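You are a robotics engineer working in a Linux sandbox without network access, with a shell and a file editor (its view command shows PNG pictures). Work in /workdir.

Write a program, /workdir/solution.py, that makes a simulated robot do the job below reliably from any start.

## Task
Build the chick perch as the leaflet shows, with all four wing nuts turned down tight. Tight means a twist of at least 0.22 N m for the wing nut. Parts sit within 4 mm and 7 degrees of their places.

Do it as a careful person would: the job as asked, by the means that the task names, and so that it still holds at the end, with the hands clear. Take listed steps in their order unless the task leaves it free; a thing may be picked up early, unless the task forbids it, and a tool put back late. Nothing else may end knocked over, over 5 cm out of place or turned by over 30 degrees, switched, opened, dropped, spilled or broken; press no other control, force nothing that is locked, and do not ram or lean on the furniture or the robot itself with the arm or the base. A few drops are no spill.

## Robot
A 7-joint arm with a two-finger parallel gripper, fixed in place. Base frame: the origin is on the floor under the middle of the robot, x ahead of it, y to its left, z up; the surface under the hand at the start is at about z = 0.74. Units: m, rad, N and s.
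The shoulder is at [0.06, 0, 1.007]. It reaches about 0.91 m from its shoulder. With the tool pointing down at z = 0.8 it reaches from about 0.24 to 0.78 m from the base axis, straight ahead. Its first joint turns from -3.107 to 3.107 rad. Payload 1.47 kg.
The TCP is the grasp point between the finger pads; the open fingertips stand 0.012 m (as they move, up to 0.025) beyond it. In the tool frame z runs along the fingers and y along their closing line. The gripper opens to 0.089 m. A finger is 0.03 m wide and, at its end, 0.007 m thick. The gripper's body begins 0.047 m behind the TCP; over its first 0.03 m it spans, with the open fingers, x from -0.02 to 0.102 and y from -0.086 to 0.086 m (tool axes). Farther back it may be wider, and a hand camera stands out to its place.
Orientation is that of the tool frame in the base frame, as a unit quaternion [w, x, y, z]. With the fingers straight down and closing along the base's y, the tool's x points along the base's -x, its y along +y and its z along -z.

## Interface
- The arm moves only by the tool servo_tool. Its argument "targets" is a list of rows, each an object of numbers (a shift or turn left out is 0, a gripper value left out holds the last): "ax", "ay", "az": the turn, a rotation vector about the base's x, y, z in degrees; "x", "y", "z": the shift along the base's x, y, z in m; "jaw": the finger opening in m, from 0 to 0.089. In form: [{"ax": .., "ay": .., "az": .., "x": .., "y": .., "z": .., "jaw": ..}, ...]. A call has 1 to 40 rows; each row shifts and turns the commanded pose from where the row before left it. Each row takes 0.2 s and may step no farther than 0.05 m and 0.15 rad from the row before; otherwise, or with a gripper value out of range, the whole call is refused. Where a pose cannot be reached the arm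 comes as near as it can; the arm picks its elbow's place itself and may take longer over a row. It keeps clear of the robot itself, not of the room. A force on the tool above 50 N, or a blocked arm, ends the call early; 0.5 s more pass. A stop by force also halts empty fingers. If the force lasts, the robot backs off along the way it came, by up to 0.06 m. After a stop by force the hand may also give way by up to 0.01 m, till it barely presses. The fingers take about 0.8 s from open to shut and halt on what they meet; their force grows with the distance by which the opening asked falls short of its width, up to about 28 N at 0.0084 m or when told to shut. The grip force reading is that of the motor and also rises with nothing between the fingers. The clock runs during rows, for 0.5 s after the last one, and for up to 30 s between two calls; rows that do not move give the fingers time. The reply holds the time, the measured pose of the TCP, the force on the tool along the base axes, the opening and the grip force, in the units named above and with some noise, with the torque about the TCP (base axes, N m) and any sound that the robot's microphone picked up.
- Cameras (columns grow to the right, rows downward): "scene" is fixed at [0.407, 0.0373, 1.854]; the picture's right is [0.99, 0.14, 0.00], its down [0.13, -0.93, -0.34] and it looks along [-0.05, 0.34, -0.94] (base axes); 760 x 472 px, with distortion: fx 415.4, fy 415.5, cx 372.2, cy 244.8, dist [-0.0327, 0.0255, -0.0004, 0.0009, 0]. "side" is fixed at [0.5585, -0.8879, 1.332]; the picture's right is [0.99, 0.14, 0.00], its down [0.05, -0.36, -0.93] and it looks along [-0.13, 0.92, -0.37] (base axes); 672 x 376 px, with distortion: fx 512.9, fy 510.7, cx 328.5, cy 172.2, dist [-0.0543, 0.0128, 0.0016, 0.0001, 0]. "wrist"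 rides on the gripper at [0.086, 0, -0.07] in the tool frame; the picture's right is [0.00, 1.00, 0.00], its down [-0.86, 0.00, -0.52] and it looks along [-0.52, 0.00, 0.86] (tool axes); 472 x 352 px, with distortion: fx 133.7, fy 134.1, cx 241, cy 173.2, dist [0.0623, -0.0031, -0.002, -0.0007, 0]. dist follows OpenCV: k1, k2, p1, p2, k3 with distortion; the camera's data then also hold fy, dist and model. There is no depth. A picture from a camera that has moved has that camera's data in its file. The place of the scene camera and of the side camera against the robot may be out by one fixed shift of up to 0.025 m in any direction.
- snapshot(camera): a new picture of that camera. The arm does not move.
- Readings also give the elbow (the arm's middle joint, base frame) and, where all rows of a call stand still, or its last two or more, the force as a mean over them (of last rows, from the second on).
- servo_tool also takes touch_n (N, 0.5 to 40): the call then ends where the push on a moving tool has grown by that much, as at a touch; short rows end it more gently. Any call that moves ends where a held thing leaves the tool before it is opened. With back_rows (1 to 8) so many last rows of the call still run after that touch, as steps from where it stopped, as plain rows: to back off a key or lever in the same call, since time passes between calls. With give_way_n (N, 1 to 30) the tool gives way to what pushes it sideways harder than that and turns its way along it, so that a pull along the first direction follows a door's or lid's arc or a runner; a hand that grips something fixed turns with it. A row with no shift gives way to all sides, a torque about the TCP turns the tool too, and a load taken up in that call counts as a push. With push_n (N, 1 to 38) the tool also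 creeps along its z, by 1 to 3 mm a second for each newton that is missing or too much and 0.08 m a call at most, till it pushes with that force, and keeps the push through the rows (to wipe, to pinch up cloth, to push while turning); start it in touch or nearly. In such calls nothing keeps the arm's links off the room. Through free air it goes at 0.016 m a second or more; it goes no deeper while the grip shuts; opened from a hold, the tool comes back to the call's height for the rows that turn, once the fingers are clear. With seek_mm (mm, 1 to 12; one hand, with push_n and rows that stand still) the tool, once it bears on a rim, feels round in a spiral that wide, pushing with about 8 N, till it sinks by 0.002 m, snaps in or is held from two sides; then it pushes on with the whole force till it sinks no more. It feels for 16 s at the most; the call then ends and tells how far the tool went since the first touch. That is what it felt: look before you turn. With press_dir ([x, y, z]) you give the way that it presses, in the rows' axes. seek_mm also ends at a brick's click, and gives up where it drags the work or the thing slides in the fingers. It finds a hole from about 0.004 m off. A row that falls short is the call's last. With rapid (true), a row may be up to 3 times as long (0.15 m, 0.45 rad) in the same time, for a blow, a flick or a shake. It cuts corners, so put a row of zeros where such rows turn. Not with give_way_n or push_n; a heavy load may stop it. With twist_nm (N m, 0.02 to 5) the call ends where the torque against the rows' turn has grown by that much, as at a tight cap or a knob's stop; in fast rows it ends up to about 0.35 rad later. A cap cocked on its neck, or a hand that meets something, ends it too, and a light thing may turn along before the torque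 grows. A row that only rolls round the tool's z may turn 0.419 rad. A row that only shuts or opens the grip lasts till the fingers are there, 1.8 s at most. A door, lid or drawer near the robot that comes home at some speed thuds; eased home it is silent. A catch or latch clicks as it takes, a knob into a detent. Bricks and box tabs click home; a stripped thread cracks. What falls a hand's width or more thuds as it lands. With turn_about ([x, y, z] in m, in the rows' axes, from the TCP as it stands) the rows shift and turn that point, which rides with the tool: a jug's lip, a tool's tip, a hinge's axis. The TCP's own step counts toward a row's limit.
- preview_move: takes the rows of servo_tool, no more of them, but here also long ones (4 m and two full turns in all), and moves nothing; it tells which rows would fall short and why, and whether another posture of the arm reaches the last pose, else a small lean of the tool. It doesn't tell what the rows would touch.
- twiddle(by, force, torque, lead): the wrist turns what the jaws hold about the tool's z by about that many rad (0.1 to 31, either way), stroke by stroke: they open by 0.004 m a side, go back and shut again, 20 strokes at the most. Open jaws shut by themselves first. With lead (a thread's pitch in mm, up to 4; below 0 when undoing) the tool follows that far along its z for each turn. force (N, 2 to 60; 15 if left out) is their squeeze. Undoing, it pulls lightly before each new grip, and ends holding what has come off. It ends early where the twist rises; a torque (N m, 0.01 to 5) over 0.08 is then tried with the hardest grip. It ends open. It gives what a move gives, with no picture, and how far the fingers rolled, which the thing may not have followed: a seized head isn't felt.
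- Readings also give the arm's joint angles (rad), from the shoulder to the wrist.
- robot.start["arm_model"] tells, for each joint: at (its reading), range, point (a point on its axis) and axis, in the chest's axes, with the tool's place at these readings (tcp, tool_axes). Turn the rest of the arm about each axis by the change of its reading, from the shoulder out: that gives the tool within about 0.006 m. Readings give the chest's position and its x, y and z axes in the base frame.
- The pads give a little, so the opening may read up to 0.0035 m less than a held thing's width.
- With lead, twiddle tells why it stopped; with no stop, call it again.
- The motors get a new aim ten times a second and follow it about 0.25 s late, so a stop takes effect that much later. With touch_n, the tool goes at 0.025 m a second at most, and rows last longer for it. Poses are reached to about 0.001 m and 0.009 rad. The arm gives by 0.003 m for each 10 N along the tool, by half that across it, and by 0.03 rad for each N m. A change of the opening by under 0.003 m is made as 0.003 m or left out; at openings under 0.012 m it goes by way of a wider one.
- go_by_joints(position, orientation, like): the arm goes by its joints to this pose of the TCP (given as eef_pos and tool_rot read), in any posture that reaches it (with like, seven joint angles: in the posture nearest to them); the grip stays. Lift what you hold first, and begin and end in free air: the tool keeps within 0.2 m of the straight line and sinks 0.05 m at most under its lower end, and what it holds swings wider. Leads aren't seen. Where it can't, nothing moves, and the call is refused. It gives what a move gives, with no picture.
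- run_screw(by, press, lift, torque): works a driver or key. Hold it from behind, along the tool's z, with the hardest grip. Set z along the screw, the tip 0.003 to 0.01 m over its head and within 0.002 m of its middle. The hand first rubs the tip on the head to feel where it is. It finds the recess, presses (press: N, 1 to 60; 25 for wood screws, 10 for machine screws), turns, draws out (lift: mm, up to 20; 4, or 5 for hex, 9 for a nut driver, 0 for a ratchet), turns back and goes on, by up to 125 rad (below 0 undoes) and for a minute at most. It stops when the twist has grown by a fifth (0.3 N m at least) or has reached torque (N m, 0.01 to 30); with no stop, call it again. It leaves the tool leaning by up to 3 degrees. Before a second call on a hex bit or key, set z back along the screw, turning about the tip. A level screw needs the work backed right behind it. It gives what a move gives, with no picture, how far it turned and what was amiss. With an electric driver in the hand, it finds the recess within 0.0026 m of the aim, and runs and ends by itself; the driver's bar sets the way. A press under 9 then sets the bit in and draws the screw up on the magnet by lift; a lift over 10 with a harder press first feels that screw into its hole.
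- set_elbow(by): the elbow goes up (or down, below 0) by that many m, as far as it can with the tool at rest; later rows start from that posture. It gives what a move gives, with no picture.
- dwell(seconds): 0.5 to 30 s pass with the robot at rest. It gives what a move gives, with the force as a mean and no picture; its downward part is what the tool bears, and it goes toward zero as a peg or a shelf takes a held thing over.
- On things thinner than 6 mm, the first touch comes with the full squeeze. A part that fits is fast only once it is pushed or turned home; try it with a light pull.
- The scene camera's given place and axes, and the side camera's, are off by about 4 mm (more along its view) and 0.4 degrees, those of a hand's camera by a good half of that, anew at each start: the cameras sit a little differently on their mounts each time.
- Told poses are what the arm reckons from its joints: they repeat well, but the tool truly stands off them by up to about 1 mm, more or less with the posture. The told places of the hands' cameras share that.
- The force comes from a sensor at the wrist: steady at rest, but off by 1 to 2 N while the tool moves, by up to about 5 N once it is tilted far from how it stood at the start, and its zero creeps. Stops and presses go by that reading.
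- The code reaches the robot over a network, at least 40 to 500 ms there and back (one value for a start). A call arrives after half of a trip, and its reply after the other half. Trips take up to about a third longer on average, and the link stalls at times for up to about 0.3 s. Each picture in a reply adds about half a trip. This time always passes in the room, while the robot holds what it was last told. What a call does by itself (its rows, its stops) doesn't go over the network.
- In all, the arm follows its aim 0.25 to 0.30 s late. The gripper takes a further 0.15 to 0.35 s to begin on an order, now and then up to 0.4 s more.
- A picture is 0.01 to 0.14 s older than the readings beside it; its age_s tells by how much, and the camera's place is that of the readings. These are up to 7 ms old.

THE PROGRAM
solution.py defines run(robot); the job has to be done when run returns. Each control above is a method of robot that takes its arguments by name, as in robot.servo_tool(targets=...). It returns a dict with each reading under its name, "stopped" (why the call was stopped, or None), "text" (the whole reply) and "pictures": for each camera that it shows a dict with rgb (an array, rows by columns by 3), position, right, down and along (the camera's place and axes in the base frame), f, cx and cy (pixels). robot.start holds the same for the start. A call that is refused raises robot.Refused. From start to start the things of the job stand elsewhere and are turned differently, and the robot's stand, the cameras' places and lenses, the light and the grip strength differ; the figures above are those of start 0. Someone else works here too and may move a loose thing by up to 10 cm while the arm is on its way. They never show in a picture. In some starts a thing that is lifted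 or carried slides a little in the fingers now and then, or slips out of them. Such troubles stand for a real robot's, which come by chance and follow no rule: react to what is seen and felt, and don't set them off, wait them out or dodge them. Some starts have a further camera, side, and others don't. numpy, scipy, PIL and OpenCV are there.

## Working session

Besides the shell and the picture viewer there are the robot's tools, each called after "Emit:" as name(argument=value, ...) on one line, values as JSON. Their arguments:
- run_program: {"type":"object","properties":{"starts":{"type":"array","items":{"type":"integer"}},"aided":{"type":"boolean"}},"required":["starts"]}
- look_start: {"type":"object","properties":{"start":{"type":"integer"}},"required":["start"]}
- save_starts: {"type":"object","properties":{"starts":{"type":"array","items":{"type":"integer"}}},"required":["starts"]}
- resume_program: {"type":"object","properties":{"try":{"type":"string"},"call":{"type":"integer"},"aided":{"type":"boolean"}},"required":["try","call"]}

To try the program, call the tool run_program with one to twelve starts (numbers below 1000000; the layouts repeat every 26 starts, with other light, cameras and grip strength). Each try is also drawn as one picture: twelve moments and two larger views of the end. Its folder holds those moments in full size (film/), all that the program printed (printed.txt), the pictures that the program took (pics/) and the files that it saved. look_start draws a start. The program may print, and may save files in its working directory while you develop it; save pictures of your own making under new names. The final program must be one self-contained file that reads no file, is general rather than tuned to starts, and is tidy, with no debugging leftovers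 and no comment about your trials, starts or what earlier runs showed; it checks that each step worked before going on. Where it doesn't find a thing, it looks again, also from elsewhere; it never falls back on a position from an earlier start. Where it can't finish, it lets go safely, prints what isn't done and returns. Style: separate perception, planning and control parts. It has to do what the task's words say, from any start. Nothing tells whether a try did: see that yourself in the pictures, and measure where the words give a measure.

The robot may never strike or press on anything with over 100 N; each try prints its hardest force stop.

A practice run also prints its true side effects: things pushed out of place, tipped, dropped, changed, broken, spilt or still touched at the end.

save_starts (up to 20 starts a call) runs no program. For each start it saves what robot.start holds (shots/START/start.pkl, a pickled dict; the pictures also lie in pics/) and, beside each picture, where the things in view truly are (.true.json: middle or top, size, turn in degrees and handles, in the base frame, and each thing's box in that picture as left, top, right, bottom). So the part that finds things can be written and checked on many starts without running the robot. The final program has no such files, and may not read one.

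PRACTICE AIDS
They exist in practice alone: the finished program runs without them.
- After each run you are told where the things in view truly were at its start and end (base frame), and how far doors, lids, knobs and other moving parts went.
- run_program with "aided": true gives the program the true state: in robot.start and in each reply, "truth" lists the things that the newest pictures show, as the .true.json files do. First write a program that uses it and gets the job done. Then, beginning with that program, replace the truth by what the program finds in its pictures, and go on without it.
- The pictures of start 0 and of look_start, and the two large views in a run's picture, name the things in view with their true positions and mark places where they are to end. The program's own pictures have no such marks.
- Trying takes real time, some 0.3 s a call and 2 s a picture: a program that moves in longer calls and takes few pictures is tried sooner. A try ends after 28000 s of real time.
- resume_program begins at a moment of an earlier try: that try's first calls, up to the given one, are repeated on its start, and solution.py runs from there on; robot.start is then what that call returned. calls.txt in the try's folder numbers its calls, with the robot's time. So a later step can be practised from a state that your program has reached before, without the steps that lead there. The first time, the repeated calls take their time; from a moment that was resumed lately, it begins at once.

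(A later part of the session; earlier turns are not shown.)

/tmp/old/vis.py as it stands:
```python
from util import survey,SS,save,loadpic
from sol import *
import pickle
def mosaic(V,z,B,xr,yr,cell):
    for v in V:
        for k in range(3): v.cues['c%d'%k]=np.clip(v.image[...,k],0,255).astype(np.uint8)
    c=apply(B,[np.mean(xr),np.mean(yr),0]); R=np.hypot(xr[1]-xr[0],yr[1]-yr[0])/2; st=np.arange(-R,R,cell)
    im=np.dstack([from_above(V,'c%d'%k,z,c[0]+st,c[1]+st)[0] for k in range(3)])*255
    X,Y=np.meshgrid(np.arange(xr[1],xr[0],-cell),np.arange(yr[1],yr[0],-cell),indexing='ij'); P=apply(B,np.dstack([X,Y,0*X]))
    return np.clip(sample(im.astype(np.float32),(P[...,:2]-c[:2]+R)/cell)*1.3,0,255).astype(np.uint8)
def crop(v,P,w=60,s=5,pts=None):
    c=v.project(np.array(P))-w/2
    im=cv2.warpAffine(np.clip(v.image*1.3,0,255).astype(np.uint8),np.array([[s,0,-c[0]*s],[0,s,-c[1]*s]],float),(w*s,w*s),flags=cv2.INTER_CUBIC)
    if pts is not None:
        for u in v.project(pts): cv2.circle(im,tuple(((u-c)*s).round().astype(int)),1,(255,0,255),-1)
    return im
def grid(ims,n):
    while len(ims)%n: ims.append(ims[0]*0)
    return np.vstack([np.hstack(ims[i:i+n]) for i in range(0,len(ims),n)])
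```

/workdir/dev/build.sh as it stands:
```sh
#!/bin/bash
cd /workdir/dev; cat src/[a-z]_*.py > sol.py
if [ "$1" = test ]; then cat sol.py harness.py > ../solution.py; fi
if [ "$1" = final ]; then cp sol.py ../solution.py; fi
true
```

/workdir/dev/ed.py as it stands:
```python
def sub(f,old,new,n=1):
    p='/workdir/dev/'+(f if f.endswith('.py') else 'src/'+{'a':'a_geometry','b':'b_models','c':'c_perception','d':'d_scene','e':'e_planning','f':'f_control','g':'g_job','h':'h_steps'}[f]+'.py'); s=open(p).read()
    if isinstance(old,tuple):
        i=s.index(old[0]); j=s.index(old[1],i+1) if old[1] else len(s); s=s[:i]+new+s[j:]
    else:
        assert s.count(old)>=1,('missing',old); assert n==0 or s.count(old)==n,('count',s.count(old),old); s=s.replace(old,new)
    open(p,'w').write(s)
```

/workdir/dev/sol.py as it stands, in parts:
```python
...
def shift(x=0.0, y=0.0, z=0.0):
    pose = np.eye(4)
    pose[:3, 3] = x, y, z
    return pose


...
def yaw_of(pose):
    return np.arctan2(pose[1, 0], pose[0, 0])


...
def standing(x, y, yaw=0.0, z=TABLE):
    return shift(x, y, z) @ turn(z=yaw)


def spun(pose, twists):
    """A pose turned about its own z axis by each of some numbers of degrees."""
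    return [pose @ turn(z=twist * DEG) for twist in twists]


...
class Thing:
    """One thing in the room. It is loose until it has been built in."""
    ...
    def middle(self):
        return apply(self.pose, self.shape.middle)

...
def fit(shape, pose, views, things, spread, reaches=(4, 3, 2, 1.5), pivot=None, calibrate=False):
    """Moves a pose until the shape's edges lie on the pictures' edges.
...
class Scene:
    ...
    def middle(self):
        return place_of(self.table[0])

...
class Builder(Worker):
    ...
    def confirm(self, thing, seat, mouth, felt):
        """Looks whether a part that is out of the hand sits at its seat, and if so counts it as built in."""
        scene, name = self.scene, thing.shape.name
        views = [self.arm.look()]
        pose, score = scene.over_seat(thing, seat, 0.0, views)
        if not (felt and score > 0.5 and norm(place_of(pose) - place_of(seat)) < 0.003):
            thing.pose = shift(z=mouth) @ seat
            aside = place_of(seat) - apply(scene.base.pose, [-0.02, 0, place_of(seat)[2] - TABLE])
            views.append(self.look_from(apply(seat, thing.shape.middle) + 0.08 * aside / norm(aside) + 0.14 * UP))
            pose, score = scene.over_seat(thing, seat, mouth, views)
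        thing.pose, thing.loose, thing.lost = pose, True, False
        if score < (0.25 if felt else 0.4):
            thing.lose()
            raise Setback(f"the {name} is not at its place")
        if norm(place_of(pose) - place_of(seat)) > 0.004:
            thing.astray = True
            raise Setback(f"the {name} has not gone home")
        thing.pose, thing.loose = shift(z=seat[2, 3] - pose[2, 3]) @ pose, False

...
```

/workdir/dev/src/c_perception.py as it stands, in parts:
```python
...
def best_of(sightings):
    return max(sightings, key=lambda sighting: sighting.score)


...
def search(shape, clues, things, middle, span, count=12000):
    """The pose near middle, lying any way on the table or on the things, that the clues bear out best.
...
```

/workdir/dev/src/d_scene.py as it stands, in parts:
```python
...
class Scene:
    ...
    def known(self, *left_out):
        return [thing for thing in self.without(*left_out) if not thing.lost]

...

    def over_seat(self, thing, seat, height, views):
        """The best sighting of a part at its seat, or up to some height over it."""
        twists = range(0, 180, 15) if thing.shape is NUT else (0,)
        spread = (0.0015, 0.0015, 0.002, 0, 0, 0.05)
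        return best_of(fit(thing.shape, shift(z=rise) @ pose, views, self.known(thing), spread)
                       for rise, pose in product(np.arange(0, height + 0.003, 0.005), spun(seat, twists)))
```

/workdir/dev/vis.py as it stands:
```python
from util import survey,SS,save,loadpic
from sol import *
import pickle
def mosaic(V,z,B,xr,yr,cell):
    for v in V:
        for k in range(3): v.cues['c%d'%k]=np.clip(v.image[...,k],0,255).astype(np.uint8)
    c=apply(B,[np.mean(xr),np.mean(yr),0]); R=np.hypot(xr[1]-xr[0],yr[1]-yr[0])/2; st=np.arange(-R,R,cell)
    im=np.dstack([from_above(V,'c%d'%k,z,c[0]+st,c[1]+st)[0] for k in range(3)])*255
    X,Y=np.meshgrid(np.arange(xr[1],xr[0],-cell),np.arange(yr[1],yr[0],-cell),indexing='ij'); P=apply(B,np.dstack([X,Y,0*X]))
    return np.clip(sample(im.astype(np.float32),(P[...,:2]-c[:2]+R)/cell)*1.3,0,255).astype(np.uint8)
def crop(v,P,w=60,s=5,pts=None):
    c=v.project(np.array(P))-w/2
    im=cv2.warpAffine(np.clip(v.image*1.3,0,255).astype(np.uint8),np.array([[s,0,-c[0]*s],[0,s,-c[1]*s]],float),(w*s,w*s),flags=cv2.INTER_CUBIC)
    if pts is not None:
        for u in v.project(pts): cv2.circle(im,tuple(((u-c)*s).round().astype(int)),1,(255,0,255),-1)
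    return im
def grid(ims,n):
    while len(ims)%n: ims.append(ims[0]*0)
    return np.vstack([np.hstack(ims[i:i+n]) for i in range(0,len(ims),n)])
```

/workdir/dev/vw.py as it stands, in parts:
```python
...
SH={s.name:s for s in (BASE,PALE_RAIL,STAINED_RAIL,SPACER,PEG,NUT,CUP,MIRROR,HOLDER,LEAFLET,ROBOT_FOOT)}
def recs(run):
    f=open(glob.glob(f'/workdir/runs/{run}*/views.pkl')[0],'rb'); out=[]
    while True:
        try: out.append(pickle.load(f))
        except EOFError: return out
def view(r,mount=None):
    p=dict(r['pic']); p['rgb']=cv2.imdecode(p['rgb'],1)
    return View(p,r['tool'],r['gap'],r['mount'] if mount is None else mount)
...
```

Emit:
resume_program(try="047_start397", call=582, aided=true)

```text
start 397: the program ran to its end; ended at 1351 s after 34 calls; force stops 0; side effects: perch nut0 is still touched; picture: runs/052_start397/film.png
truly, at the start (base frame, m): pale rail middle [0.419, 0.439, 0.749], turned -1.0 degrees; stained rail middle [0.446, 0.51, 0.749], turned -3.0 degrees; stained rail middle [0.491, 0.583, 0.749], turned -179.0 degrees; round spacer middle [0.417, -0.012, 0.762], turned -172.0 degrees; round spacer middle [0.335, -0.163, 0.762], turned 15.0 degrees; round spacer middle [0.36, -0.093, 0.762], turned 147.0 degrees; round spacer middle [0.521, -0.01, 0.762], turned -30.0 degrees; round spacer middle [0.692, 0.146, 0.762], turned -14.0 degrees; round spacer middle [0.302, 0.089, 0.762], turned -107.0 degrees; wooden peg middle [0.788, -0.128, 0.767], turned -32.0 degrees; wooden peg middle [0.371, -0.301, 0.767], turned -175.0 degrees; treat cup middle [0.565, -0.15, 0.784], turned -90.0 degrees; small mirror middle [0.565, -0.225, 0.806], turned 0.0 degrees; wing nut middle [0.498, -0.176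, 0.75], turned -77.0 degrees; wing nut middle [0.634, -0.145, 0.75], turned 14.0 degrees; wing nut middle [0.649, 0.086, 0.75], turned 163.0 degrees
truly, at the end (base frame, m): pale rail middle [0.38, 0.199, 0.779], turned 90.0 degrees; stained rail middle [0.466, 0.199, 0.832], turned 90.0 degrees; stained rail middle [0.551, 0.198, 0.877], turned 90.0 degrees; round spacer middle [0.465, 0.325, 0.8], turned -82.0 degrees; round spacer middle [0.551, 0.074, 0.8], turned 60.0 degrees; round spacer middle [0.549, 0.324, 0.8], turned -163.0 degrees; round spacer middle [0.55, 0.075, 0.845], turned 30.0 degrees; round spacer middle [0.55, 0.323, 0.845], turned 121.0 degrees; round spacer middle [0.466, 0.074, 0.8], turned -92.0 degrees; wooden peg middle [0.38, 0.325, 0.779], turned 27.0 degrees; wooden peg middle [0.38, 0.074, 0.779], turned -119.0 degrees; treat cup middle [0.565, -0.15, 0.784], turned -90.0 degrees; small mirror middle [0.565, -0.225, 0.806], turned 0.0 degrees; wing nut middle [0.55, 0.324, 0.897], turned 140.0 degrees; wing nut middle [0.465, 0.324, 0.852], turned 164.0 degrees; wing nut middle [0.465, 0.074, 0.852], turned -45.0 degrees
clock: 1315.5
eef_pos: [0.5499, 0.3244, 0.9165]
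tool_rot: [0.001, 0.927, -0.376, 0.001]
contact_force: [-0.1, 0.4, 1.4]
wrist_torque: [0.0, -0.02, -0.18]
finger_gap: 0.0149
gripper_force: 27.9
joint angles: [0.761, 0.443, -0.213, 1.607, 0.098, 1.1, 1.295]
elbo
(154.0, [0.55, 0.324, 0.897])
-0.3:0.08 -1.0:0.24 -1.5:0.33 nut 153.0
-2.2:0.19 -2.6:0.40 -3.2:0.39 nut 152.0
-3.9:0.27 -4.9:0.32 -5.4:0.49 nut 150.0
-5.9:0.33 -6.8:0.48 -7.6:0.32 nut 148.0
-8.1:0.49 -8.7:0.35 -9.6:0.48 nut 146.0
-10.3:0.44 -11.0:0.40 -11.6:0.42 nut 144.0
-12.2:0.37 -12.7:0.43 -13.5:0.55 nut 142.0
-14.0:0.42 -14.9:0.54 -15.4:0.68 nut 140.0
(140.0, [0.55, 0.324, 0.897])
```

```bash
cd /workdir/runs; grep -n -B34 -A3 "peg has not gone home" 050_start414/log.txt | cut -c1-190; grep -n -B22 -A3 "rail has not gone home" 050_start414/log.txt | cut -c1-190
```

```text
259-    fit base 1 score 0.67 moved [ 0.1  0.  -0.4] [0.  0.  0.1] 
260-    fit base 1 score 0.66 moved [ 0.1 -0.  -0.4] [0.  0.  0.1] 
261-    fit pale rail 1 score 0.87 moved [ 0.2  0.3 -0. ] [ 0.   0.  -0.1] err[-0.3  0.9  1.2] yaw0.2 tilt0
262-      #159 servo 4 [ 43.2  25.6 -15.4  -0. ]   -> [375.  223.2 871.7] F [0.58, 0.1, -0.06] T [0.0, 0.01, -0.01] g 0.0189 q [30 -7  6  0  5]  
263-      #160 servo 4 [  0.   0. -13.   0.]  {'touch_n': 3} -> [374.5 223.  858. ] F [0.3, -0.3, 0.0] T [0.04, 0.03, -0.01] g 0.0189 q [30 -6  6  0  6]  
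264-    view 51 #161
265-    fit peg 1 score 0.66 moved [-0.  -0.  -1.3] [-0.6 -0.   0. ] err[-0.8 -0.3 -0.9] yaw0.0 tilt1
266-    fit base 2 score 0.68 moved [ 0.  -0.2 -0.4] [0.  0.  0.1] 
267-    fit base 2 score 0.69 moved [-0.  -0.2 -0.4] [0.  0.  0.1] 
268-    fit pale rail 2 score 0.87 moved [0.  0.1 0. ] [ 0.  0. -0.] err[-0.3  0.7  0.8] yaw0.2 tilt0
269-  > work_in   t=320
270-      #162 servo 2 [-0.1  0.   0.   0. ]   -> [374.6 223.4 858.5] F [0.1, -0.3, -0.2] T [0.04, 0.01, -0.01] g 0.0189 q [30 -6  6 -1  7]  
271-      #163 servo 2 [0.1 0.3 0.  0. ]   -> [374.6 223.3 858.5] F [0.2, -0.4, -0.2] T [0.05, 0.02, -0.01] g 0.0189 q [30 -6  6 -1  7]  
272-      #164 servo 25 [  0.    0.  -19.9   0. ]  {'touch_n': 2.5} -> [374.5 223.2 838.9] F [0.4, -0.3, 0.3] T [0.05, 0.06, -0.01] g 0.0189 q [30 -3  6 -1  7]  
273-  > work_in    t=328
274-      #165 servo 2 [-0.  -0.5  0.  -0. ]   -> [374.6 223.3 839. ] F [0.3, -0.3, 0.4] T [0.04, 0.05, -0.01] g 0.0189 q [30 -3  6 -1  7]  
275-      #166 servo 2 [0.1 0.3 0.  0. ]   -> [374.6 223.3 839. ] F [0.3, -0.3, 0.4] T [0.05, 0.05, -0.01] g 0.0189 q [30 -3  6 -1  7]  
276-      #167 servo 9 [  0.   0. -17.   0.]  {'touch_n': 5} -> [374.6 223.2 821.5] F [0.1, 0.1, -0.2] T [0.04, 0.02, 0.0] g 0.0189 q [30 -1  6 -2  7]  
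277-      #168 servo 1 [0.  0.  2.1 0. ]   -> [374.7 223.1 823.8] F [0.0, -0.3, 0.2] T [0.05, 0.01, -0.01] g 0.0189 q [30 -1  6 -2  7]  
278-      #169 servo 10 [ 2.5 -4.3  0.1  0. ]  {'touch_n': 2} -> [375.1 223.  823.7] F [-0.3, 0.1, 0.1] T [0.05, 0.06, 0.0] g 0.0189 q [30 -1  6 -2  7] stopped in row 5: the force on the too
279-  > let_go t=335
280-      #170 servo 1 [0. 0. 0. 0.] [0.029900000000000003]  -> [375.2 223.  823.7] F [0.09, -0.12, 0.1] T [0.03, 0.05, 0.0] g 0.0291 q [30 -1  6 -2  7]  
281-      #171 servo 6 [-0.3  0.5 29.2  0. ]  {'touch_n': 5} -> [374.7 223.4 853.4] F [0.2, -0.3, 0.0] T [0.05, 0.03, -0.01] g 0.0297 q [30 -5  6 -1  6]  
282-      #172 servo 2 [ 4.1  2.6 -1.4 -0. ] [0.0]  -> [378.4 226.4 852.2] F [-0.1, -0.4, 0.4] T [0.07, -0.02, -0.01] g 0.0 q [30 -5  6  1  5]  
283-      #173 servo 14 [  0.   0. -26.   0.]  {'touch_n': 14} -> [378.7 226.8 831.4] F [0.1, -0.6, 0.8] T [0.06, 0.04, -0.01] g 0.0 q [30 -2  6  0  5] stopped in row 14: the force on the to
284-      #174 servo 3 [ 0.  0. 20.  0.] [0.04]  -> [378.2 226.  851. ] F [0.1, 0.1, 0.0] T [-0.02, 0.01, -0.02] g 0.0399 q [30 -5  6  1  5]  
285-  > confirm peg    t=346
286-    view 52 #175
287-    SEAT peg score 0.44 at [378.7 225.8 780. ] lean 0 off [-0.5  0.1  0.2] 1 err[-1.3 -0.2  0. ] yaw0.0 tilt0
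288-      #176 servo 3 [ 0.  0. 20.  0.]   -> [378.6 225.7 871. ] F [0.09, -0.16, 0.41] T [0.01, 0.01, -0.01] g 0.0399 q [29 -7  6  1  4]  
289-      #177 servo 1 [0. 0. 0. 0.] [0.089]  -> [378.6 225.8 870.9] F [0.16, -0.07, 0.21] T [0.02, 0.03, -0.01] g 0.0885 q [29 -7  6  1  4]  
290-      #178 servo 10 [-86.6  17.9 -35.1  16.3]   -> [291.3 243.5 835.6] F [0.38, -0.05, -0.02] T [0.01, -0.02, -0.03] g 0.0885 q [ 38 -18  10   7  -5]  
291-    view 53 #179
292-    SEAT peg score 0.39 at [379.2 226.3 784.1] lean 0 off [-0.1  0.6  4.2] 2 err[-0.8  0.3  4.1] yaw0.0 tilt0
293:!! SETBACK the peg has not gone home
294-  > recover  t=352
295-      #180 servo 10 [ 0.  0. 40.  0.]  {'touch_n': 6} -> [291.5 243.9 875.7] F [0.4, 0.2, 0.3] T [-0.04, 0.05, -0.02] g 0.0885 q [ 38 -25   9   7  -5]  
296-      #181 servo 20 [ 29.7  31.5 214.3   0.1]   -> [ 321.2  275.6 1089.9] F [0.02, -0.37, 0.44] T [0.08, -0.01, -0.01] g 0.0885 q [ 36 -19   9   3  -3]  
692-      #386 servo 4 [ -0.6  50.  -14.4   0.1]   -> [549.  129.8 943.9] F [-0.03, -0.04, -1.08] T [0.06, -0.04, 0.0] g 0.0339 q [ -2   8  18  -3 -73]  
693-      #387 servo 4 [  0.   0. -13.   0.]  {'touch_n': 3} -> [549.4 130.  930.9] F [0.1, -0.8, -0.8] T [0.13, 0.01, 0.0] g 0.0339 q [ -2   9  18  -3 -73]  
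694-    view 98 #388
695-    fit stained rail 1 score 0.42 moved [-0.2 -0.2  0.4] [0.  0.1 0.1] err[-0.4  0.7 -0.3] yaw0.2 tilt0
696-    fit base 2 score 0.89 moved [-0.1  0.1  0.2] [ 0.  0. -0.] 
697-      #389 servo 2 [ 0.2  1.3  0.  -0.1]   -> [548.6 131.1 930.8] F [0.4, 0.0, -1.2] T [0.02, 0.06, 0.0] g 0.0339 q [ -1   9  18  -5 -71]  
698-      #390 servo 2 [0.2 0.  0.  0. ]   -> [548.7 131.1 930.8] F [0.4, -0.1, -1.2] T [0.03, 0.06, 0.0] g 0.0339 q [ -1   9  18  -5 -71]  
699-      #391 servo 12 [  0.   0. -24.   0.]  {'touch_n': 3} -> [549.7 131.8 907.1] F [0.3, -0.2, -1.1] T [0.04, 0.04, 0.0] g 0.0339 q [ -1  11  18  -6 -71]  
700-  > work_in     t=776
701-      #392 servo 2 [ 0.1 -0.7  0.  -0. ]   -> [549.5 130.6 906.9] F [0.3, 0.0, -0.7] T [0.02, 0.03, 0.0] g 0.0339 q [ -2  11  18  -4 -72]  
702-      #393 servo 7 [  0.   0. -13.   0.]  {'touch_n': 5} -> [549.8 131.4 895.7] F [-0.5, -0.5, 2.8] T [0.01, 0.05, -0.02] g 0.0339 q [ -2  12  18  -5 -72]  
703-  > let_go t=779
704-      #394 servo 1 [0. 0. 0. 0.] [0.0449]  -> [549.8 131.3 893.7] F [-0.06, -0.18, 1.24] T [-0.01, 0.03, 0.0] g 0.0453 q [ -2  12  18  -5 -72]  
705-      #395 servo 6 [ 0.  0. 29.  0.]  {'touch_n': 5} -> [549.7 131.  922.7] F [0.5, -0.1, -0.2] T [0.01, 0.06, 0.0] g 0.0453 q [ -2  10  18  -4 -73]  
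706-  > confirm stained rail    t=782
707-    view 99 #396
708-    SEAT stained rail score 0.48 at [550.3 102.2 876.9] lean 0 off [ 0.7  1.2 -1.8] 1 err[ 0.3  1.2 -0.1] yaw0.3 tilt0
709-      #397 servo 3 [ 0.  0. 30. -0.]   -> [549.4 130.9 952.7] F [-0.34, -0.45, 0.7] T [0.05, -0.04, 0.0] g 0.0453 q [ -2   8  18  -3 -73]  
710-      #398 servo 1 [0. 0. 0. 0.] [0.089]  -> [549.4 130.9 952.6] F [-0.21, -0.46, 0.4] T [0.05, -0.05, 0.0] g 0.0888 q [ -2   8  18  -3 -73]  
711-      #399 servo 10 [  92.8 -101.2  -19.3    9.9]   -> [642.3  29.9 933. ] F [0.22, -0.4, -0.27] T [0.02, 0.01, 0.01] g 0.0888 q [ -15   25   17    3 -100]  
712-    view 100 #400
713-    SEAT stained rail score 0.50 at [551.3 100.8 884.1] lean 0 off [ 1.8 -0.1  5.4] 2 err[ 1.3 -0.2  7.1] yaw0.3 tilt0
714:!! SETBACK the stained rail has not gone home
715-  > recover  t=788
716-      #401 servo 10 [ 0.  0. 40.  0.]  {'touch_n': 6} -> [642.3  29.8 973.6] F [0.3, -0.3, 0.2] T [0.02, 0.03, 0.01] g 0.0888 q [ -15   24   18    3 -100]  
717-      #402 servo 24 [-202.7  -10.3  116.4  -96.7]   -> [ 439.1   20.  1089.6] F [0.02, -0.57, -0.16] T [0.05, 0.03, -0.01] g 0.0888 q [-15 -20  15   5  -5]  
```

```bash
cd /workdir/runs; grep -H -E "SEAT.*\] 2 " 0[345]*/log.txt | sed -e 's/.log.txt://' -e 's/at \[[^]]*\] lean 0//' | cut -c1-130 | awk '{print}' | tail -70
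```

```text
030_start182    SEAT pale rail score 0.70  off [1.3 0.8 4.4] 2 err[0.7 1.2 1.2] yaw-0.2 tilt14
030_start198    SEAT spacer score 0.61  off [ 0.2 -0.5 -0.3] 2 err[ 1.8 -0.8  0.2] yaw0.0 tilt0
033_start214    SEAT spacer score 0.42  off [-0.8 -0.7 -1. ] 2 err[-0.3 -0.1  0.3] yaw0.0 tilt0
033_start214    SEAT cup score 0.67  off [1.3 0.9 0.3] 2 err[0.1 0.7 0.9] yaw0.0 tilt0
033_start229    SEAT spacer score 0.63  off [ 0.2 -0.8  0.3] 2 err[ 0.6  0.3 -0.3] yaw0.0 tilt0
033_start233    SEAT spacer score 0.54  off [ 0.7  0.4 -1.2] 2 err[-1.   0.1  0.1] yaw0.0 tilt0
033_start233    SEAT wing nut score 0.74  off [-1.7 -1.2 -0.3] 2 err[-1.1 -0.5  0.9] yaw0.2 tilt0
038_start217    SEAT spacer score 0.55  off [-1.1 -0.8 -0.4] 2 err[ 0.9 -1.   0.9] yaw0.0 tilt0
038_start217    SEAT spacer score 0.54  off [-0.7 -0.7 -1.5] 2 err[ 0.  -0.9 -0.4] yaw0.0 tilt0
038_start218    SEAT spacer score 0.55  off [ 0.8  0.2 -0.4] 2 err[ 0.8 -0.5 -0.4] yaw0.0 tilt0
038_start225    SEAT cup score 0.68  off [0.4 1.4 0.4] 2 err[-0.4 -0.1  1.6] yaw0.0 tilt0
038_start226    SEAT peg score 0.55  off [-0.2  0.5 -0. ] 2 err[-0.6  0.3  1.6] yaw0.0 tilt0
040_start1035    SEAT spacer score 0.53  off [ 0.6  0.3 -0.6] 2 err[-1.1 -0.2 -0. ] yaw0.0 tilt0
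040_start1036    SEAT spacer score 0.56  off [ 0.9 -0.4 -0.5] 2 err[ 0.8 -1.2 -0.2] yaw0.0 tilt0
040_start1039    SEAT peg score 0.46  off [-0.3  0.1  1. ] 2 err[-1.3 -1.5  1.6] yaw0.0 tilt0
040_start1039    SEAT spacer score 0.51  off [-0.1  0.  -2.1] 2 err[-1.9 -1.2 -0.3] yaw0.0 tilt0
040_start1039    SEAT spacer score 0.35  off [ 0.  -0.2 -1.5] 2 err[-1.9 -0.  -0. ] yaw0.0 tilt0
040_start1039    SEAT mirror score 0.64  off [ 0.3 -0.7 -2.2] 2 err[-0.5 -1.5 -0.3] yaw-0.1 tilt0
040_start227    SEAT spacer score 0.56  off [-0.1 -0.2 -0.5] 2 err[ 0.1 -0.5  1.1] yaw0.0 tilt0
043_start234    SEAT spacer score 0.58  off [-0.5 -1.1  0. ] 2 err[-1.6  1.1  1.2] yaw0.0 tilt0
043_start241    SEAT peg score 0.48  off [ 0.3 -0.2  0.6] 2 err[-0.4 -1.1  1.4] yaw0.0 tilt0
043_start241    SEAT spacer score 0.46  off [-0.3 -0.7 -0.7] 2 err[ 0.  -0.7  1.3] yaw0.0 tilt0
043_start241    SEAT spacer score 0.55  off [-0.  -0.3 -1.2] 2 err[ 0.3 -1.   0.6] yaw0.0 tilt0
043_start241    SEAT spacer score 0.50  off [-0.7 -0.3 -1.5] 2 err[-0.3 -0.4  0.3] yaw0.0 tilt0
043_start241    SEAT cup score 0.65  off [1.  0.3 1.2] 2 err[ 1.3 -0.7  2.9] yaw0.0 tilt0
044_start234    SEAT peg score 0.57  off [-0.7  0.5 -0. ] 2 err[-1.4  0.8  1.7] yaw0.0 tilt0
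045_start261    SEAT peg score 0.53  off [ 0.4 -0.1 -0.4] 2 err[-0.9 -0.1  4.6] yaw0.0 tilt0
045_start264    SEAT spacer score 0.53  off [-0.4 -0.8  3.3] 2 err[-0.8 -0.2  3.7] yaw0.0 tilt0
045_start268    SEAT spacer score 0.53  off [-0.1  0.3 -0.7] 2 err[0.6 0.6 0.5] yaw0.0 tilt0
045_start281    SEAT spacer score 0.50  off [ 0.8 -0.4 -1.7] 2 err[0.1 1.  0. ] yaw0.0 tilt0
045_start281    SEAT spacer score 0.54  off [ 0.1  0.3 -0.4] 2 err[-0.7  0.3  0.7] yaw0.0 tilt0
045_start283    SEAT peg score 0.52  off [ 0.3  0.1 -0.4] 2 err[-0.2  0.8  0.6] yaw0.0 tilt0
045_start283    SEAT peg score 0.44  off [ 1.1 -0.6  1.4] 2 err[0.8 0.7 1.4] yaw0.0 tilt0
045_start283    SEAT spacer score 0.52  off [ 0.9 -1.2  0.7] 2 err[-0.3  1.   1.5] yaw0.0 tilt0
045_start283    SEAT spacer score 0.42  off [ 0.7  0.4 -1.5] 2 err[ 0.4  1.2 -0.6] yaw0.0 tilt0
045_start283    SEAT spacer score 0.43  off [ 0.1  0.6 -1. ] 2 err[ 0.1  1.6 -0.2] yaw0.0 tilt0
046_start262    SEAT spacer score 0.54  off [ 0.7 -0.   0.3] 2 err[-0.1  1.1 -1.5] yaw0.0 tilt0
046_start262    SEAT stained rail score 0.28  off [ 0.5 -0.2 14.2] 2 err[ 16.2 -16.4  49.4] yaw18.8 tilt90
046_start263    SEAT pale rail score 0.11  off [-1.6 -0.1  9.4] 2 err[55.5  2.9 11.2] yaw36.6 tilt164
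046_start265    SEAT spacer score 0.52  off [ 0.6 -0.9 -0.4] 2 err[ 0.5 -1.2  0.9] yaw0.0 tilt0
046_start265    SEAT stained rail score 0.20  off [-0.6 -0.2 14.6] 2 notruth
046_start267    SEAT pale rail score 0.23  off [ 1.2 -1.8 -1.8] 2 err[-23.8 -13.2  -7.7] yaw16.7 tilt0
046_start267    SEAT peg score 0.52  off [-0.3 -0.6  0.4] 2 err[ 1.2 -1.2  2. ] yaw0.0 tilt0
046_start281    SEAT spacer score 0.50  off [ 0.4  0.2 -1.4] 2 err[-0.3  0.8 -0.2] yaw0.0 tilt0
046_start281    SEAT spacer score 0.53  off [ 0.5 -0.2 -1. ] 2 err[-0.3  0.8  0.1] yaw0.0 tilt0
047_start390    SEAT spacer score 0.62  off [-0.3 -1.   0.2] 2 err[-0.3  1.3  1. ] yaw0.0 tilt0
047_start394    SEAT peg score 0.57  off [-0.1 -0.6  3.1] 2 err[-1.2 -1.1  3.6] yaw0.0 tilt0
047_start394    SEAT spacer score 0.53  off [-0.  -0.8 -1.5] 2 err[-1.2 -0.4 -0.6] yaw0.0 tilt0
048_start398    SEAT spacer score 0.47  off [ 0.9 -0.  -0.2] 2 err[ 0.4 -1.1  0.9] yaw0.0 tilt0
048_start405    SEAT peg score 0.50  off [-0.9  0.8  0.5] 2 err[-1.3  0.6  1.1] yaw0.0 tilt0
048_start405    SEAT spacer score 0.43  off [-1.2 -0.9 -2.5] 2 err[-0.8 -0.3 -0.1] yaw0.0 tilt0
048_start405    SEAT spacer score 0.50  off [ 0.5 -1.4 -2.1] 2 err[-1.2 -0.7 -0.5] yaw0.0 tilt0
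048_start405    SEAT spacer score 0.44  off [ 0.1 -0.1 -1.6] 2 err[-0.8 -0.3  0.2] yaw0.0 tilt0
048_start405    SEAT spacer score 0.49  off [-0.3 -0.3 -2.2] 2 err[-0.8 -0.8  0.3] yaw0.0 tilt0
048_start405    SEAT spacer score 0.46  off [-0.3 -0.6 -2. ] 2 err[-0.9 -0.6  0.1] yaw0.0 tilt0
048_start405    SEAT cup score 0.56  off [ 0.7  1.  -0.2] 2 err[-0.   0.3  1.6] yaw0.0 tilt0
049_start411    SEAT spacer score 0.58  off [-1.7  0.5 -0.1] 2 err[-0.2 -0.5  0.5] yaw0.0 tilt0
049_start411    SEAT spacer score 0.55  off [ 0.3 -0.5 -0.4] 2 err[ 0.8 -1.   0. ] yaw0.0 tilt0
050_start414    SEAT peg score 0.52  off [-0.3 -0.9  3.4] 2 err[-0.  -0.2  5.1] yaw0.0 tilt0
050_start414    SEAT peg score 0.39  off [-0.1  0.6  4.2] 2 err[-0.8  0.3  4.1] yaw0.0 tilt0
050_start414    SEAT spacer score 0.34  off [-1.2  0.7 -1.7] 2 err[0.1 0.5 0.5] yaw0.0 tilt0
050_start414    SEAT stained rail score 0.50  off [ 1.8 -0.1  5.4] 2 err[ 1.3 -0.2  7.1] yaw0.3 tilt0
050_start416    SEAT spacer score 0.56  off [ 0.4 -0.2 -0.1] 2 err[ 0.1 -0.2  0.3] yaw0.0 tilt0
050_start417    SEAT spacer score 0.52  off [ 0.9 -0.3 -1.1] 2 err[-0.6 -0.5 -0.8] yaw0.0 tilt0
050_start417    SEAT wing nut score 0.45  off [-1.6 -1.  -0.4] 2 err[-0.9 -1.4  1.5] yaw-85.2 tilt0
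050_start417    SEAT wing nut score 0.69  off [-2.6 -0.6 -0.5] 2 err[-0.9 -0.7  0.9] yaw-0.8 tilt0
050_start417    SEAT wing nut score 0.42  off [-2.5 -0.3  1.1] 2 err[ 0.1 -0.5  0.7] yaw-19.1 tilt0
050_start421    SEAT spacer score 0.56  off [ 0.1 -0.2 -0.9] 2 err[ 1.  -0.8  0.1] yaw0.0 tilt0
```

```bash
cd /workdir/dev; OMP_NUM_THREADS=1 python3 - <<'E'
from vw import *
import re
def case(run,name,k):
    L=open(glob.glob(f'/workdir/runs/{run}/log.txt')[0]).read().split('\n'); R=recs(run)
    for i,l in enumerate(L):
        m=re.search(r'SEAT (.*) score (\S+) at \[(.*?)\] lean 0 off \[(.*?)\] 2',l)
        if not m or m.group(1)!=name: continue
        at,off=(np.array(m.group(j).split(),float)/1e3 for j in (3,4))
        if off[2]<0.003: continue
        vi=int(re.search(r'view (\d+)',L[i-1]).group(1)); r=R[vi]; sh=SH[name]
        th=[Thing(SH[n],p,lo) for n,p,lo in r['things']]
        me=min((t for t in th if t.shape is sh),key=lambda t:norm((t.middle-at)[:2])+0.01*abs(t.middle[2]-at[2]-0.03))
        seat=standing(*(at-off)[:2],yaw_of(me.pose),(at-off-sh.middle)[2]); views=[view(R[vi-1]),view(r)]
        out=[]
        for rise in np.arange(0,0.021,0.005):
            s=fit(sh,shift(z=rise)@seat,views,[t for t in th if t is not me],(0.0015,0.0015,0.002,0,0,0.05)); out.append('%.1f:%.2f'%((s.pose[2,3]-seat[2,3])*1e3,s.score))
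        print(run,name,*out)
for a in (('050_start414','peg',0),('050_start414','stained rail',0),('047_start394','peg',0),('045_start264','spacer',0),('030_start182','pale rail',0)): case(*a)
E
grep -B12 "SEAT pale rail score 0.70" ../runs/030_start182/log.txt | cut -c1-160 | head -30
```

```text
050_start414 peg 0.2:0.54 3.5:0.48 9.6:0.26 14.1:0.18 19.6:0.12
050_start414 peg 0.6:0.49 3.1:0.38 9.8:0.28 14.0:0.12 19.1:0.06
050_start414 stained rail -1.0:0.45 5.0:0.50 5.4:0.50 14.8:0.23 16.9:0.26
047_start394 peg 0.6:0.54 3.0:0.57 9.4:0.22 14.3:0.16 19.8:0.07
045_start264 spacer -0.6:0.53 3.3:0.52 9.2:0.31 12.7:0.30 19.3:0.28
030_start182 pale rail 4.0:0.70 4.4:0.71 4.6:0.70 15.8:0.39 16.7:0.37
      #91 servo 2 [ 0.3 -0.2  0.   0. ]   -> [247.  361.7 814.5] F [-0.5, -0.5, -0.7] T [0.1, -0.05, 0.0] g 0.0338 q [ 62   4   0   0 -72]  
      #92 servo 9 [  0.    0.  -17.9   0. ]  {'touch_n': 3} -> [247.1 361.2 802. ] F [-0.8, -0.7, 0.8] T [0.2, 0.08, 0.09] g 0.0338 q [ 62   6   1  -1 -71] stop
  > let_go t=211
      #93 servo 1 [0. 0. 0. 0.] [0.0448]  -> [247.1 361.1 801.9] F [-0.59, -0.25, 0.23] T [0.01, -0.09, 0.0] g 0.0445 q [ 62   5   1  -1 -71]  
      #94 servo 6 [-0.1 -0.1 26.9  0. ]  {'touch_n': 5} -> [246.9 361.6 829. ] F [-0.2, -0.1, 0.2] T [0.02, -0.04, -0.01] g 0.0445 q [ 62   1   1  -1 -71]  
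  > confirm pale rail    t=215
    view 39 #95
    SEAT pale rail score 0.82 at [270.3 341.6 784.4] lean 0 off [0.9 1.2 4.6] 1 err[0.3 1.6 1.4] yaw-0.3 tilt14
      #96 servo 3 [-0.  0. 10. -0.]   -> [246.9 361.7 839.2] F [-0.42, -0.49, 0.45] T [0.07, -0.08, 0.0] g 0.0445 q [ 62   0   1  -1 -71]  
      #97 servo 1 [0. 0. 0. 0.] [0.089]  -> [247.  361.6 839.1] F [-0.42, -0.54, 0.31] T [0.09, -0.07, 0.0] g 0.0889 q [ 62   0   1  -1 -71]  
      #98 servo 17 [ -68.5 -141.5   -3.   -72.8]   -> [178.9 219.3 835.3] F [-0.55, 0.06, -0.04] T [0.03, -0.07, 0.0] g 0.0889 q [ 55 -44  10  12  -7]  
    view 40 #99
    SEAT pale rail score 0.70 at [270.7 341.2 784.2] lean 0 off [1.3 0.8 4.4] 2 err[0.7 1.2 1.2] yaw-0.2 tilt14
```

```bash
cd /workdir/dev; cat > e1.py <<'E'
from ed import sub
sub('d', ("    def over_seat(self, thing, seat, height, views):", "        twists = range"), '''    def over_seat(self, thing, seat, height, views, doubt=0.0):
        """The best sighting of a part at its seat or, if it scores more by doubt, up to some height over it."""
''')
sub('d', """        return best_of(fit(thing.shape, shift(z=rise) @ pose, views, self.known(thing), spread)
                       for rise, pose in product(np.arange(0, height + 0.003, 0.005), spun(seat, twists)))""",
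"""        sightings = (fit(thing.shape, shift(z=rise) @ pose, views, self.known(thing), spread)
                     for rise, pose in product(np.arange(0, height + 0.003, 0.005), spun(seat, twists)))
        return max(sightings, key=lambda found: found.score - doubt * (found.pose[2, 3] > seat[2, 3] + 0.0025))""")
sub('h', "scene.over_seat(thing, seat, mouth, views)", "scene.over_seat(thing, seat, mouth, views, doubt=0.1 * felt)")
E
python3 e1.py; ./build.sh test; tail -9 src/d_scene.py; cd ../runs; for r in 050_start416 047_start390 049_start406; do echo $r; grep -E "SEARCH peg|> (hunt|take|set_down|drag_out) .*peg|SETBACK.*peg" $r/log.txt | awk '{if($1=="SEARCH") printf "%s(%s,%s,l%s) ", $4,$6,$7,$10; else printf "\n%s %s %s %s %s\n",$2,$3,$4,$5,$6}' | tr -d '[' | cut -c1-700; echo; done
```

```text
        return next((thing for thing in near if thing.shape is shape), None)

    def over_seat(self, thing, seat, height, views, doubt=0.0):
        """The best sighting of a part at its seat or, if it scores more by doubt, up to some height over it."""
        twists = range(0, 180, 15) if thing.shape is NUT else (0,)
        spread = (0.0015, 0.0015, 0.002, 0, 0, 0.05)
        sightings = (fit(thing.shape, shift(z=rise) @ pose, views, self.known(thing), spread)
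                     for rise, pose in product(np.arange(0, height + 0.003, 0.005), spun(seat, twists)))
        return max(sightings, key=lambda found: found.score - doubt * (found.pose[2, 3] > seat[2, 3] + 0.0025))
050_start416

hunt peg t=269  
0.20(523.6,314.6,l17) 0.31(518.7,323.8,l32) 0.13(672.4,223.4,l82) 0.19(518.4,323.6,l43) 0.22(405.,202.5,l82) 0.20(517.4,324.7,l24) 0.27(519.,324.1,l32) 0.30(519.2,323.7,l33) 0.18(516.2,326.7,l12) 0.30(518.4,324.3,llean) 0.11(517.2,325.6,l26) 0.31(518.5,324.3,l30) 0.30(509.8,327.8,l16) 0.29(517.5,324.6,l24) 0.13(353.3,322.2,l82) 0.12(256.5,426.1,llean) 0.26(388.6,477.4,l82) 0.28(514.,324.4,llean) 0.14(,61.3,llean) 0.18(,13.8,llean) 0.16(,11.,llean) 0.19(,-3.4,llean) 0.15(100.1,614.2,l141) 0.14(-39.6,601.2,l82) 0.26(,-6.3,llean) 0.20(,-4.1,llean) 
take peg t=954  

SETBACK the hand met something

hunt peg t=994  
0.29(518.,324.7,l28) 0.27(518.8,323.9,l32) 0.28(518.1,324.5,l25) 0.19(516.4,328.,l10) 0.31(518.3,324.4,l30) 0.29(512.4,322.4,l29) 0.30(518.2,324.7,l29) 0.14(363.,326.9,l82) 0.15(518.7,326.2,l27) 0.14(526.2,321.5,l121) 0.32(518.4,324.1,llean) 0.12(542.1,326.,l82) 0.35(518.6,324.,l31) 
take peg t=1354  

take peg t=1403  

take peg t=1473  

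047_start390

hunt peg t=230  
0.32(519.8,324.5,l30) 0.27(520.1,324.2,l31) 0.27(512.7,332.2,l0) 0.31(520.3,324.5,l31) 0.31(519.8,324.8,l30) 0.18(516.4,332.9,l18) 0.31(519.9,324.3,l31) 0.09(356.4,321.8,llean) 0.15(580.,278.5,l125) 0.28(520.1,324.6,l31) 0.29(553.3,237.8,l82) 0.27(519.,325.1,l16) 0.30(405.,463.1,l82) 0.31(519.5,323.7,l30) 0.14(575.9,179.9,l0) 0.27(560.8,232.7,l0) 0.17(,89.3,llean) 0.17(,8.7,llean) 0.12(104.3,598.5,l0) 0.14(,64.5,llean) 0.19(-42.,628.5,l81) 0.29(,-4.8,llean) 0.24(,10.4,l]) 0.16(,-3.7,llean) 
take peg t=776  

take peg t=819  

take peg t=912  

049_start406

hunt peg t=249  
0.23(,557.5,llean) 0.30(,557.4,llean) 0.25(,557.,llean) 0.20(,558.3,llean) 0.24(,557.,llean) 0.16(,562.2,llean) 0.16(,564.2,llean) 0.09(551.6,-95.8,l0) 0.02(,652.,llean) 0.01(,755.3,llean) 0.15(528.3,202.,l82) 0.21(376.8,143.,llean) 0.14(371.,137.6,l82) 0.02(,781.9,llean) 0.16(445.2,412.1,l81) 0.15(352.5,411.8,llean) 0.14(515.6,217.4,l82) 0.19(438.3,411.9,llean) 0.09(611.9,368.2,l0) 0.21(445.7,430.8,l82) 0.17(337.8,433.2,l82) 0.27(322.5,438.9,l82) 0.20(323.3,437.4,llean) 
take peg t=840  

take peg t=900  
```

```bash
cd /workdir/runs; grep -n -B24 "SETBACK the hand met" 050_start416/log.txt | cut -c1-200; grep -n -B6 -A22 "take peg   t=1354" 050_start416/log.txt | cut -c1-200
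```

```text
475-      #367 servo 6 [ -75.5 -111.9    0.    11. ]   -> [-85.  441.  849.9] F [-0.34, -0.66, 0.21] T [0.03, -0.04, 0.0] g 0.0889 q [82  4 26 -4  3]  
476-    view 167 #368
477-      #369 servo 6 [101.4 -92.2   0.  -11. ]   -> [ 15.6 348.6 849.9] F [0.11, -0.55, 0.29] T [-0.01, -0.05, -0.01] g 0.0889 q [ 79 -19  20  12  -9]  
478-    view 168 #370
479-      #371 servo 6 [ 75.1 114.6  -0.  -11. ]   -> [ 91.5 462.9 849.7] F [-0.03, 0.33, 0.21] T [0.03, -0.07, -0.01] g 0.0889 q [68  4 18 -3  2]  
480-    view 169 #372
481-    spot peg [0.1]
482-    SEARCH peg score 0.20 at [ -4.1 520.7 765.7] lean 81 notruth
483-      #373 servo 25 [ 415.3 -210.2  -17.6   -5.9]   -> [505.7 252.8 832.4] F [-0.08, -0.08, 0.09] T [0.07, -0.04, 0.0] g 0.0889 q [ 35  16  -8  17 -66]  
484-    view 170 #374
485-    fit peg 1 score 0.77 moved [-0.1  0.   0.1] [-0.1 -0.2  0.6] err[-0.7  0.3 -0. ] yaw0.0 tilt32
486-    fit peg 1 score 0.78 moved [0.  0.1 0. ] [-0.  0. -0.] err[-0.6  0.3  0. ] yaw0.0 tilt32
487-    grasp cost 3.1 open 34 lean 7
488-  > take peg   t=954
489-      #375 servo 1 [0. 0. 0. 0.] [0.034]  -> [505.8 252.9 832.5] F [-0.21, -0.31, 0.39] T [0.07, -0.06, 0.0] g 0.0346 q [ 35  16  -8  17 -66]  
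490-      #376 servo 26 [  14.9   68.7   10.9 -123.4]   -> [521.1 321.2 842.8] F [-0.24, 0.05, 0.29] T [-0.02, -0.09, 0.0] g 0.0346 q [ 53  29 -24  23  63]  
491-    view 171 #377
492-    fit peg 2 score 0.68 moved [ 1.  -0.9 -0.1] [-0.1 -0.1 -0. ] err[ 0.4 -0.6 -0.1] yaw0.0 tilt32
493-    fit peg 1 score 0.60 moved [-0.3 -0.   0.1] [ 0. -0.  0.] err[ 0.6 -0.3 -0.1] yaw0.0 tilt32
494-      #378 servo 2 [ 0.9 -0.8  0.  -0. ]   -> [522.6 320.9 843.2] F [-0.3, -0.2, 0.3] T [0.03, -0.06, -0.01] g 0.0346 q [ 53  29 -24  22  63]  
495-      #379 servo 15 [  0.    0.  -44.8   0. ]  {'touch_n': 4} -> [522.4 320.8 805.3] F [-0.6, -0.2, 0.9] T [-0.01, -0.07, -0.01] g 0.0346 q [ 52  32 -23  24  61] stopped in row 15: the force on th
496-      #380 servo 3 [-0.   0.  -6.3  0. ]  {'touch_n': 4} -> [522.5 321.  805.3] F [-0.2, -1.2, 1.7] T [0.06, -0.07, -0.02] g 0.0346 q [ 52  32 -23  24  61] stopped in row 3: the force on the tool 
497-      #381 servo 1 [0. 0. 0. 0.] [0.034]  -> [522.4 321.1 805.3] F [-0.07, -1.21, 1.84] T [0.02, -0.11, -0.03] g 0.0346 q [ 52  32 -23  24  62]  
498-      #382 servo 9 [-0.  -0.  44.7  0. ]  {'touch_n': 8} -> [522.2 320.5 850. ] F [-0.2, -0.2, 0.2] T [0.03, -0.05, -0.01] g 0.0346 q [ 53  28 -24  21  64]  
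499:!! SETBACK the hand met something on its way to the peg
668-    SEARCH peg score 0.35 at [518.6 324.  765.1] lean 31 err[-0.4  0.   0.1] yaw0.0 tilt32
669-      #520 servo 14 [-27.2  41.3 -17.4  56.2]   -> [505.9 252.5 832.1] F [0.01, -0.53, 0.27] T [0.07, -0.05, -0.01] g 0.0889 q [ 27  15   1  14 -63]  
670-    view 237 #521
671-    fit peg 1 score 0.76 moved [0.1 0.4 0.1] [ 0.1 -0.1  1.8] err[-0.3  0.5  0.2] yaw0.0 tilt32
672-    fit peg 1 score 0.77 moved [0.  0.1 0. ] [-0.  0. -0.] err[-0.3  0.4  0.3] yaw0.0 tilt32
673-    grasp cost 3.2 open 34 lean 21
674:  > take peg   t=1354
675-      #522 servo 1 [0. 0. 0. 0.] [0.034]  -> [506.1 252.5 832.4] F [-0.14, -0.58, 0.44] T [0.06, -0.06, 0.0] g 0.0338 q [ 26  15   1  14 -63]  
676-      #523 servo 26 [  11.2   72.8   13.2 -118.2]   -> [517.6 325.8 845.5] F [-0.09, -0.55, 0.17] T [0.09, -0.03, -0.04] g 0.0338 q [ 38  30 -12  30  55]  
677-    view 238 #524
678-    fit peg 2 score 0.72 moved [ 0.4 -0.5  0.2] [0.  0.  0.1] err[0.1 0.  0.4] yaw0.0 tilt32
679-    fit peg 1 score 0.68 moved [ 0.   0.  -0.2] [ 0. -0.  0.] err[ 0.1 -0.1  0.2] yaw0.0 tilt32
680-      #525 servo 2 [ 0.4 -0.5  0.   0.1]   -> [517.9 324.8 845.8] F [-0.1, -0.5, 0.2] T [0.04, -0.05, -0.03] g 0.0338 q [ 38  30 -12  30  55]  
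681-      #526 servo 15 [  0.1   0.1 -43.8   0. ]  {'touch_n': 4} -> [518.2 325.1 802.4] F [-0.2, -0.4, 0.6] T [0.02, -0.07, -0.03] g 0.0338 q [ 37  34 -11  32  53]  
682-      #527 servo 1 [0. 0. 0. 0.] [0.0]  -> [518.2 325.1 802.4] F [-0.1, -0.44, 0.35] T [0.04, -0.09, -0.04] g 0.018 q [ 37  34 -11  32  53]  
683-      #528 servo 6 [-0.  0. 25.  0.]  {'touch_n': 8} -> [517.7 325.1 827.7] F [-0.1, -0.7, 0.0] T [0.09, -0.04, -0.05] g 0.018 q [ 38  32 -11  30  54]  
684-  > set_down t=1379
685-      #529 servo 26 [ 120.3 -411.9   -7.1  -38.3]   -> [638.4 -86.9 820.5] F [-0.04, -0.48, 0.06] T [-0.03, -0.07, -0.01] g 0.0176 q [-16  57 -16  52  42]  
686-    view 239 #530
687-    fit peg 1 score 0.66 moved [ 0.  -0.  -5.1] [ 0.2 -1.  -0. ] err[-0.3  0.1 -0. ] yaw0.0 tilt1
688-      #531 servo 2 [-0.1  0.2  0.   0. ]   -> [638.3 -86.8 820.7] F [-0.2, -0.5, 0.3] T [-0.02, -0.06, 0.01] g 0.0176 q [-16  56 -16  52  41]  
689-      #532 servo 16 [  0.    0.  -22.7   0. ]  {'touch_n': 2} -> [638.5 -86.7 805.7] F [0.0, -0.6, 1.1] T [-0.03, -0.06, 0.01] g 0.0176 q [-16  58 -16  52  40] stopped in row 13: the force on the 
690-  > let_go t=1392
691-      #533 servo 1 [0. 0. 0. 0.] [0.0286]  -> [638.5 -86.6 805.6] F [-0.05, -0.52, 0.55] T [0.01, -0.06, 0.0] g 0.0284 q [-16  58 -16  52  40]  
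692-      #534 servo 9 [-0.2 -0.  45.   0. ]  {'touch_n': 5} -> [638.4 -86.6 851.1] F [-0.1, -0.5, 0.5] T [-0.03, -0.07, 0.0] g 0.0284 q [-16  53 -16  51  43]  
693-  > locate peg t=1396
694-      #535 servo 1 [0. 0. 0. 0.] [0.089]  -> [638.2 -86.6 850.5] F [-0.17, -0.43, 0.31] T [-0.01, -0.07, -0.02] g 0.0889 q [-16  54 -16  51  43]  
695-      #536 servo 17 [-74.2  26.  -15.8  61.6]   -> [563.5 -60.3 834.6] F [-0.06, -0.55, 0.22] T [0.05, -0.09, 0.01] g 0.0889 q [ 14  13 -21  10  -7]  
696-    view 240 #537
```

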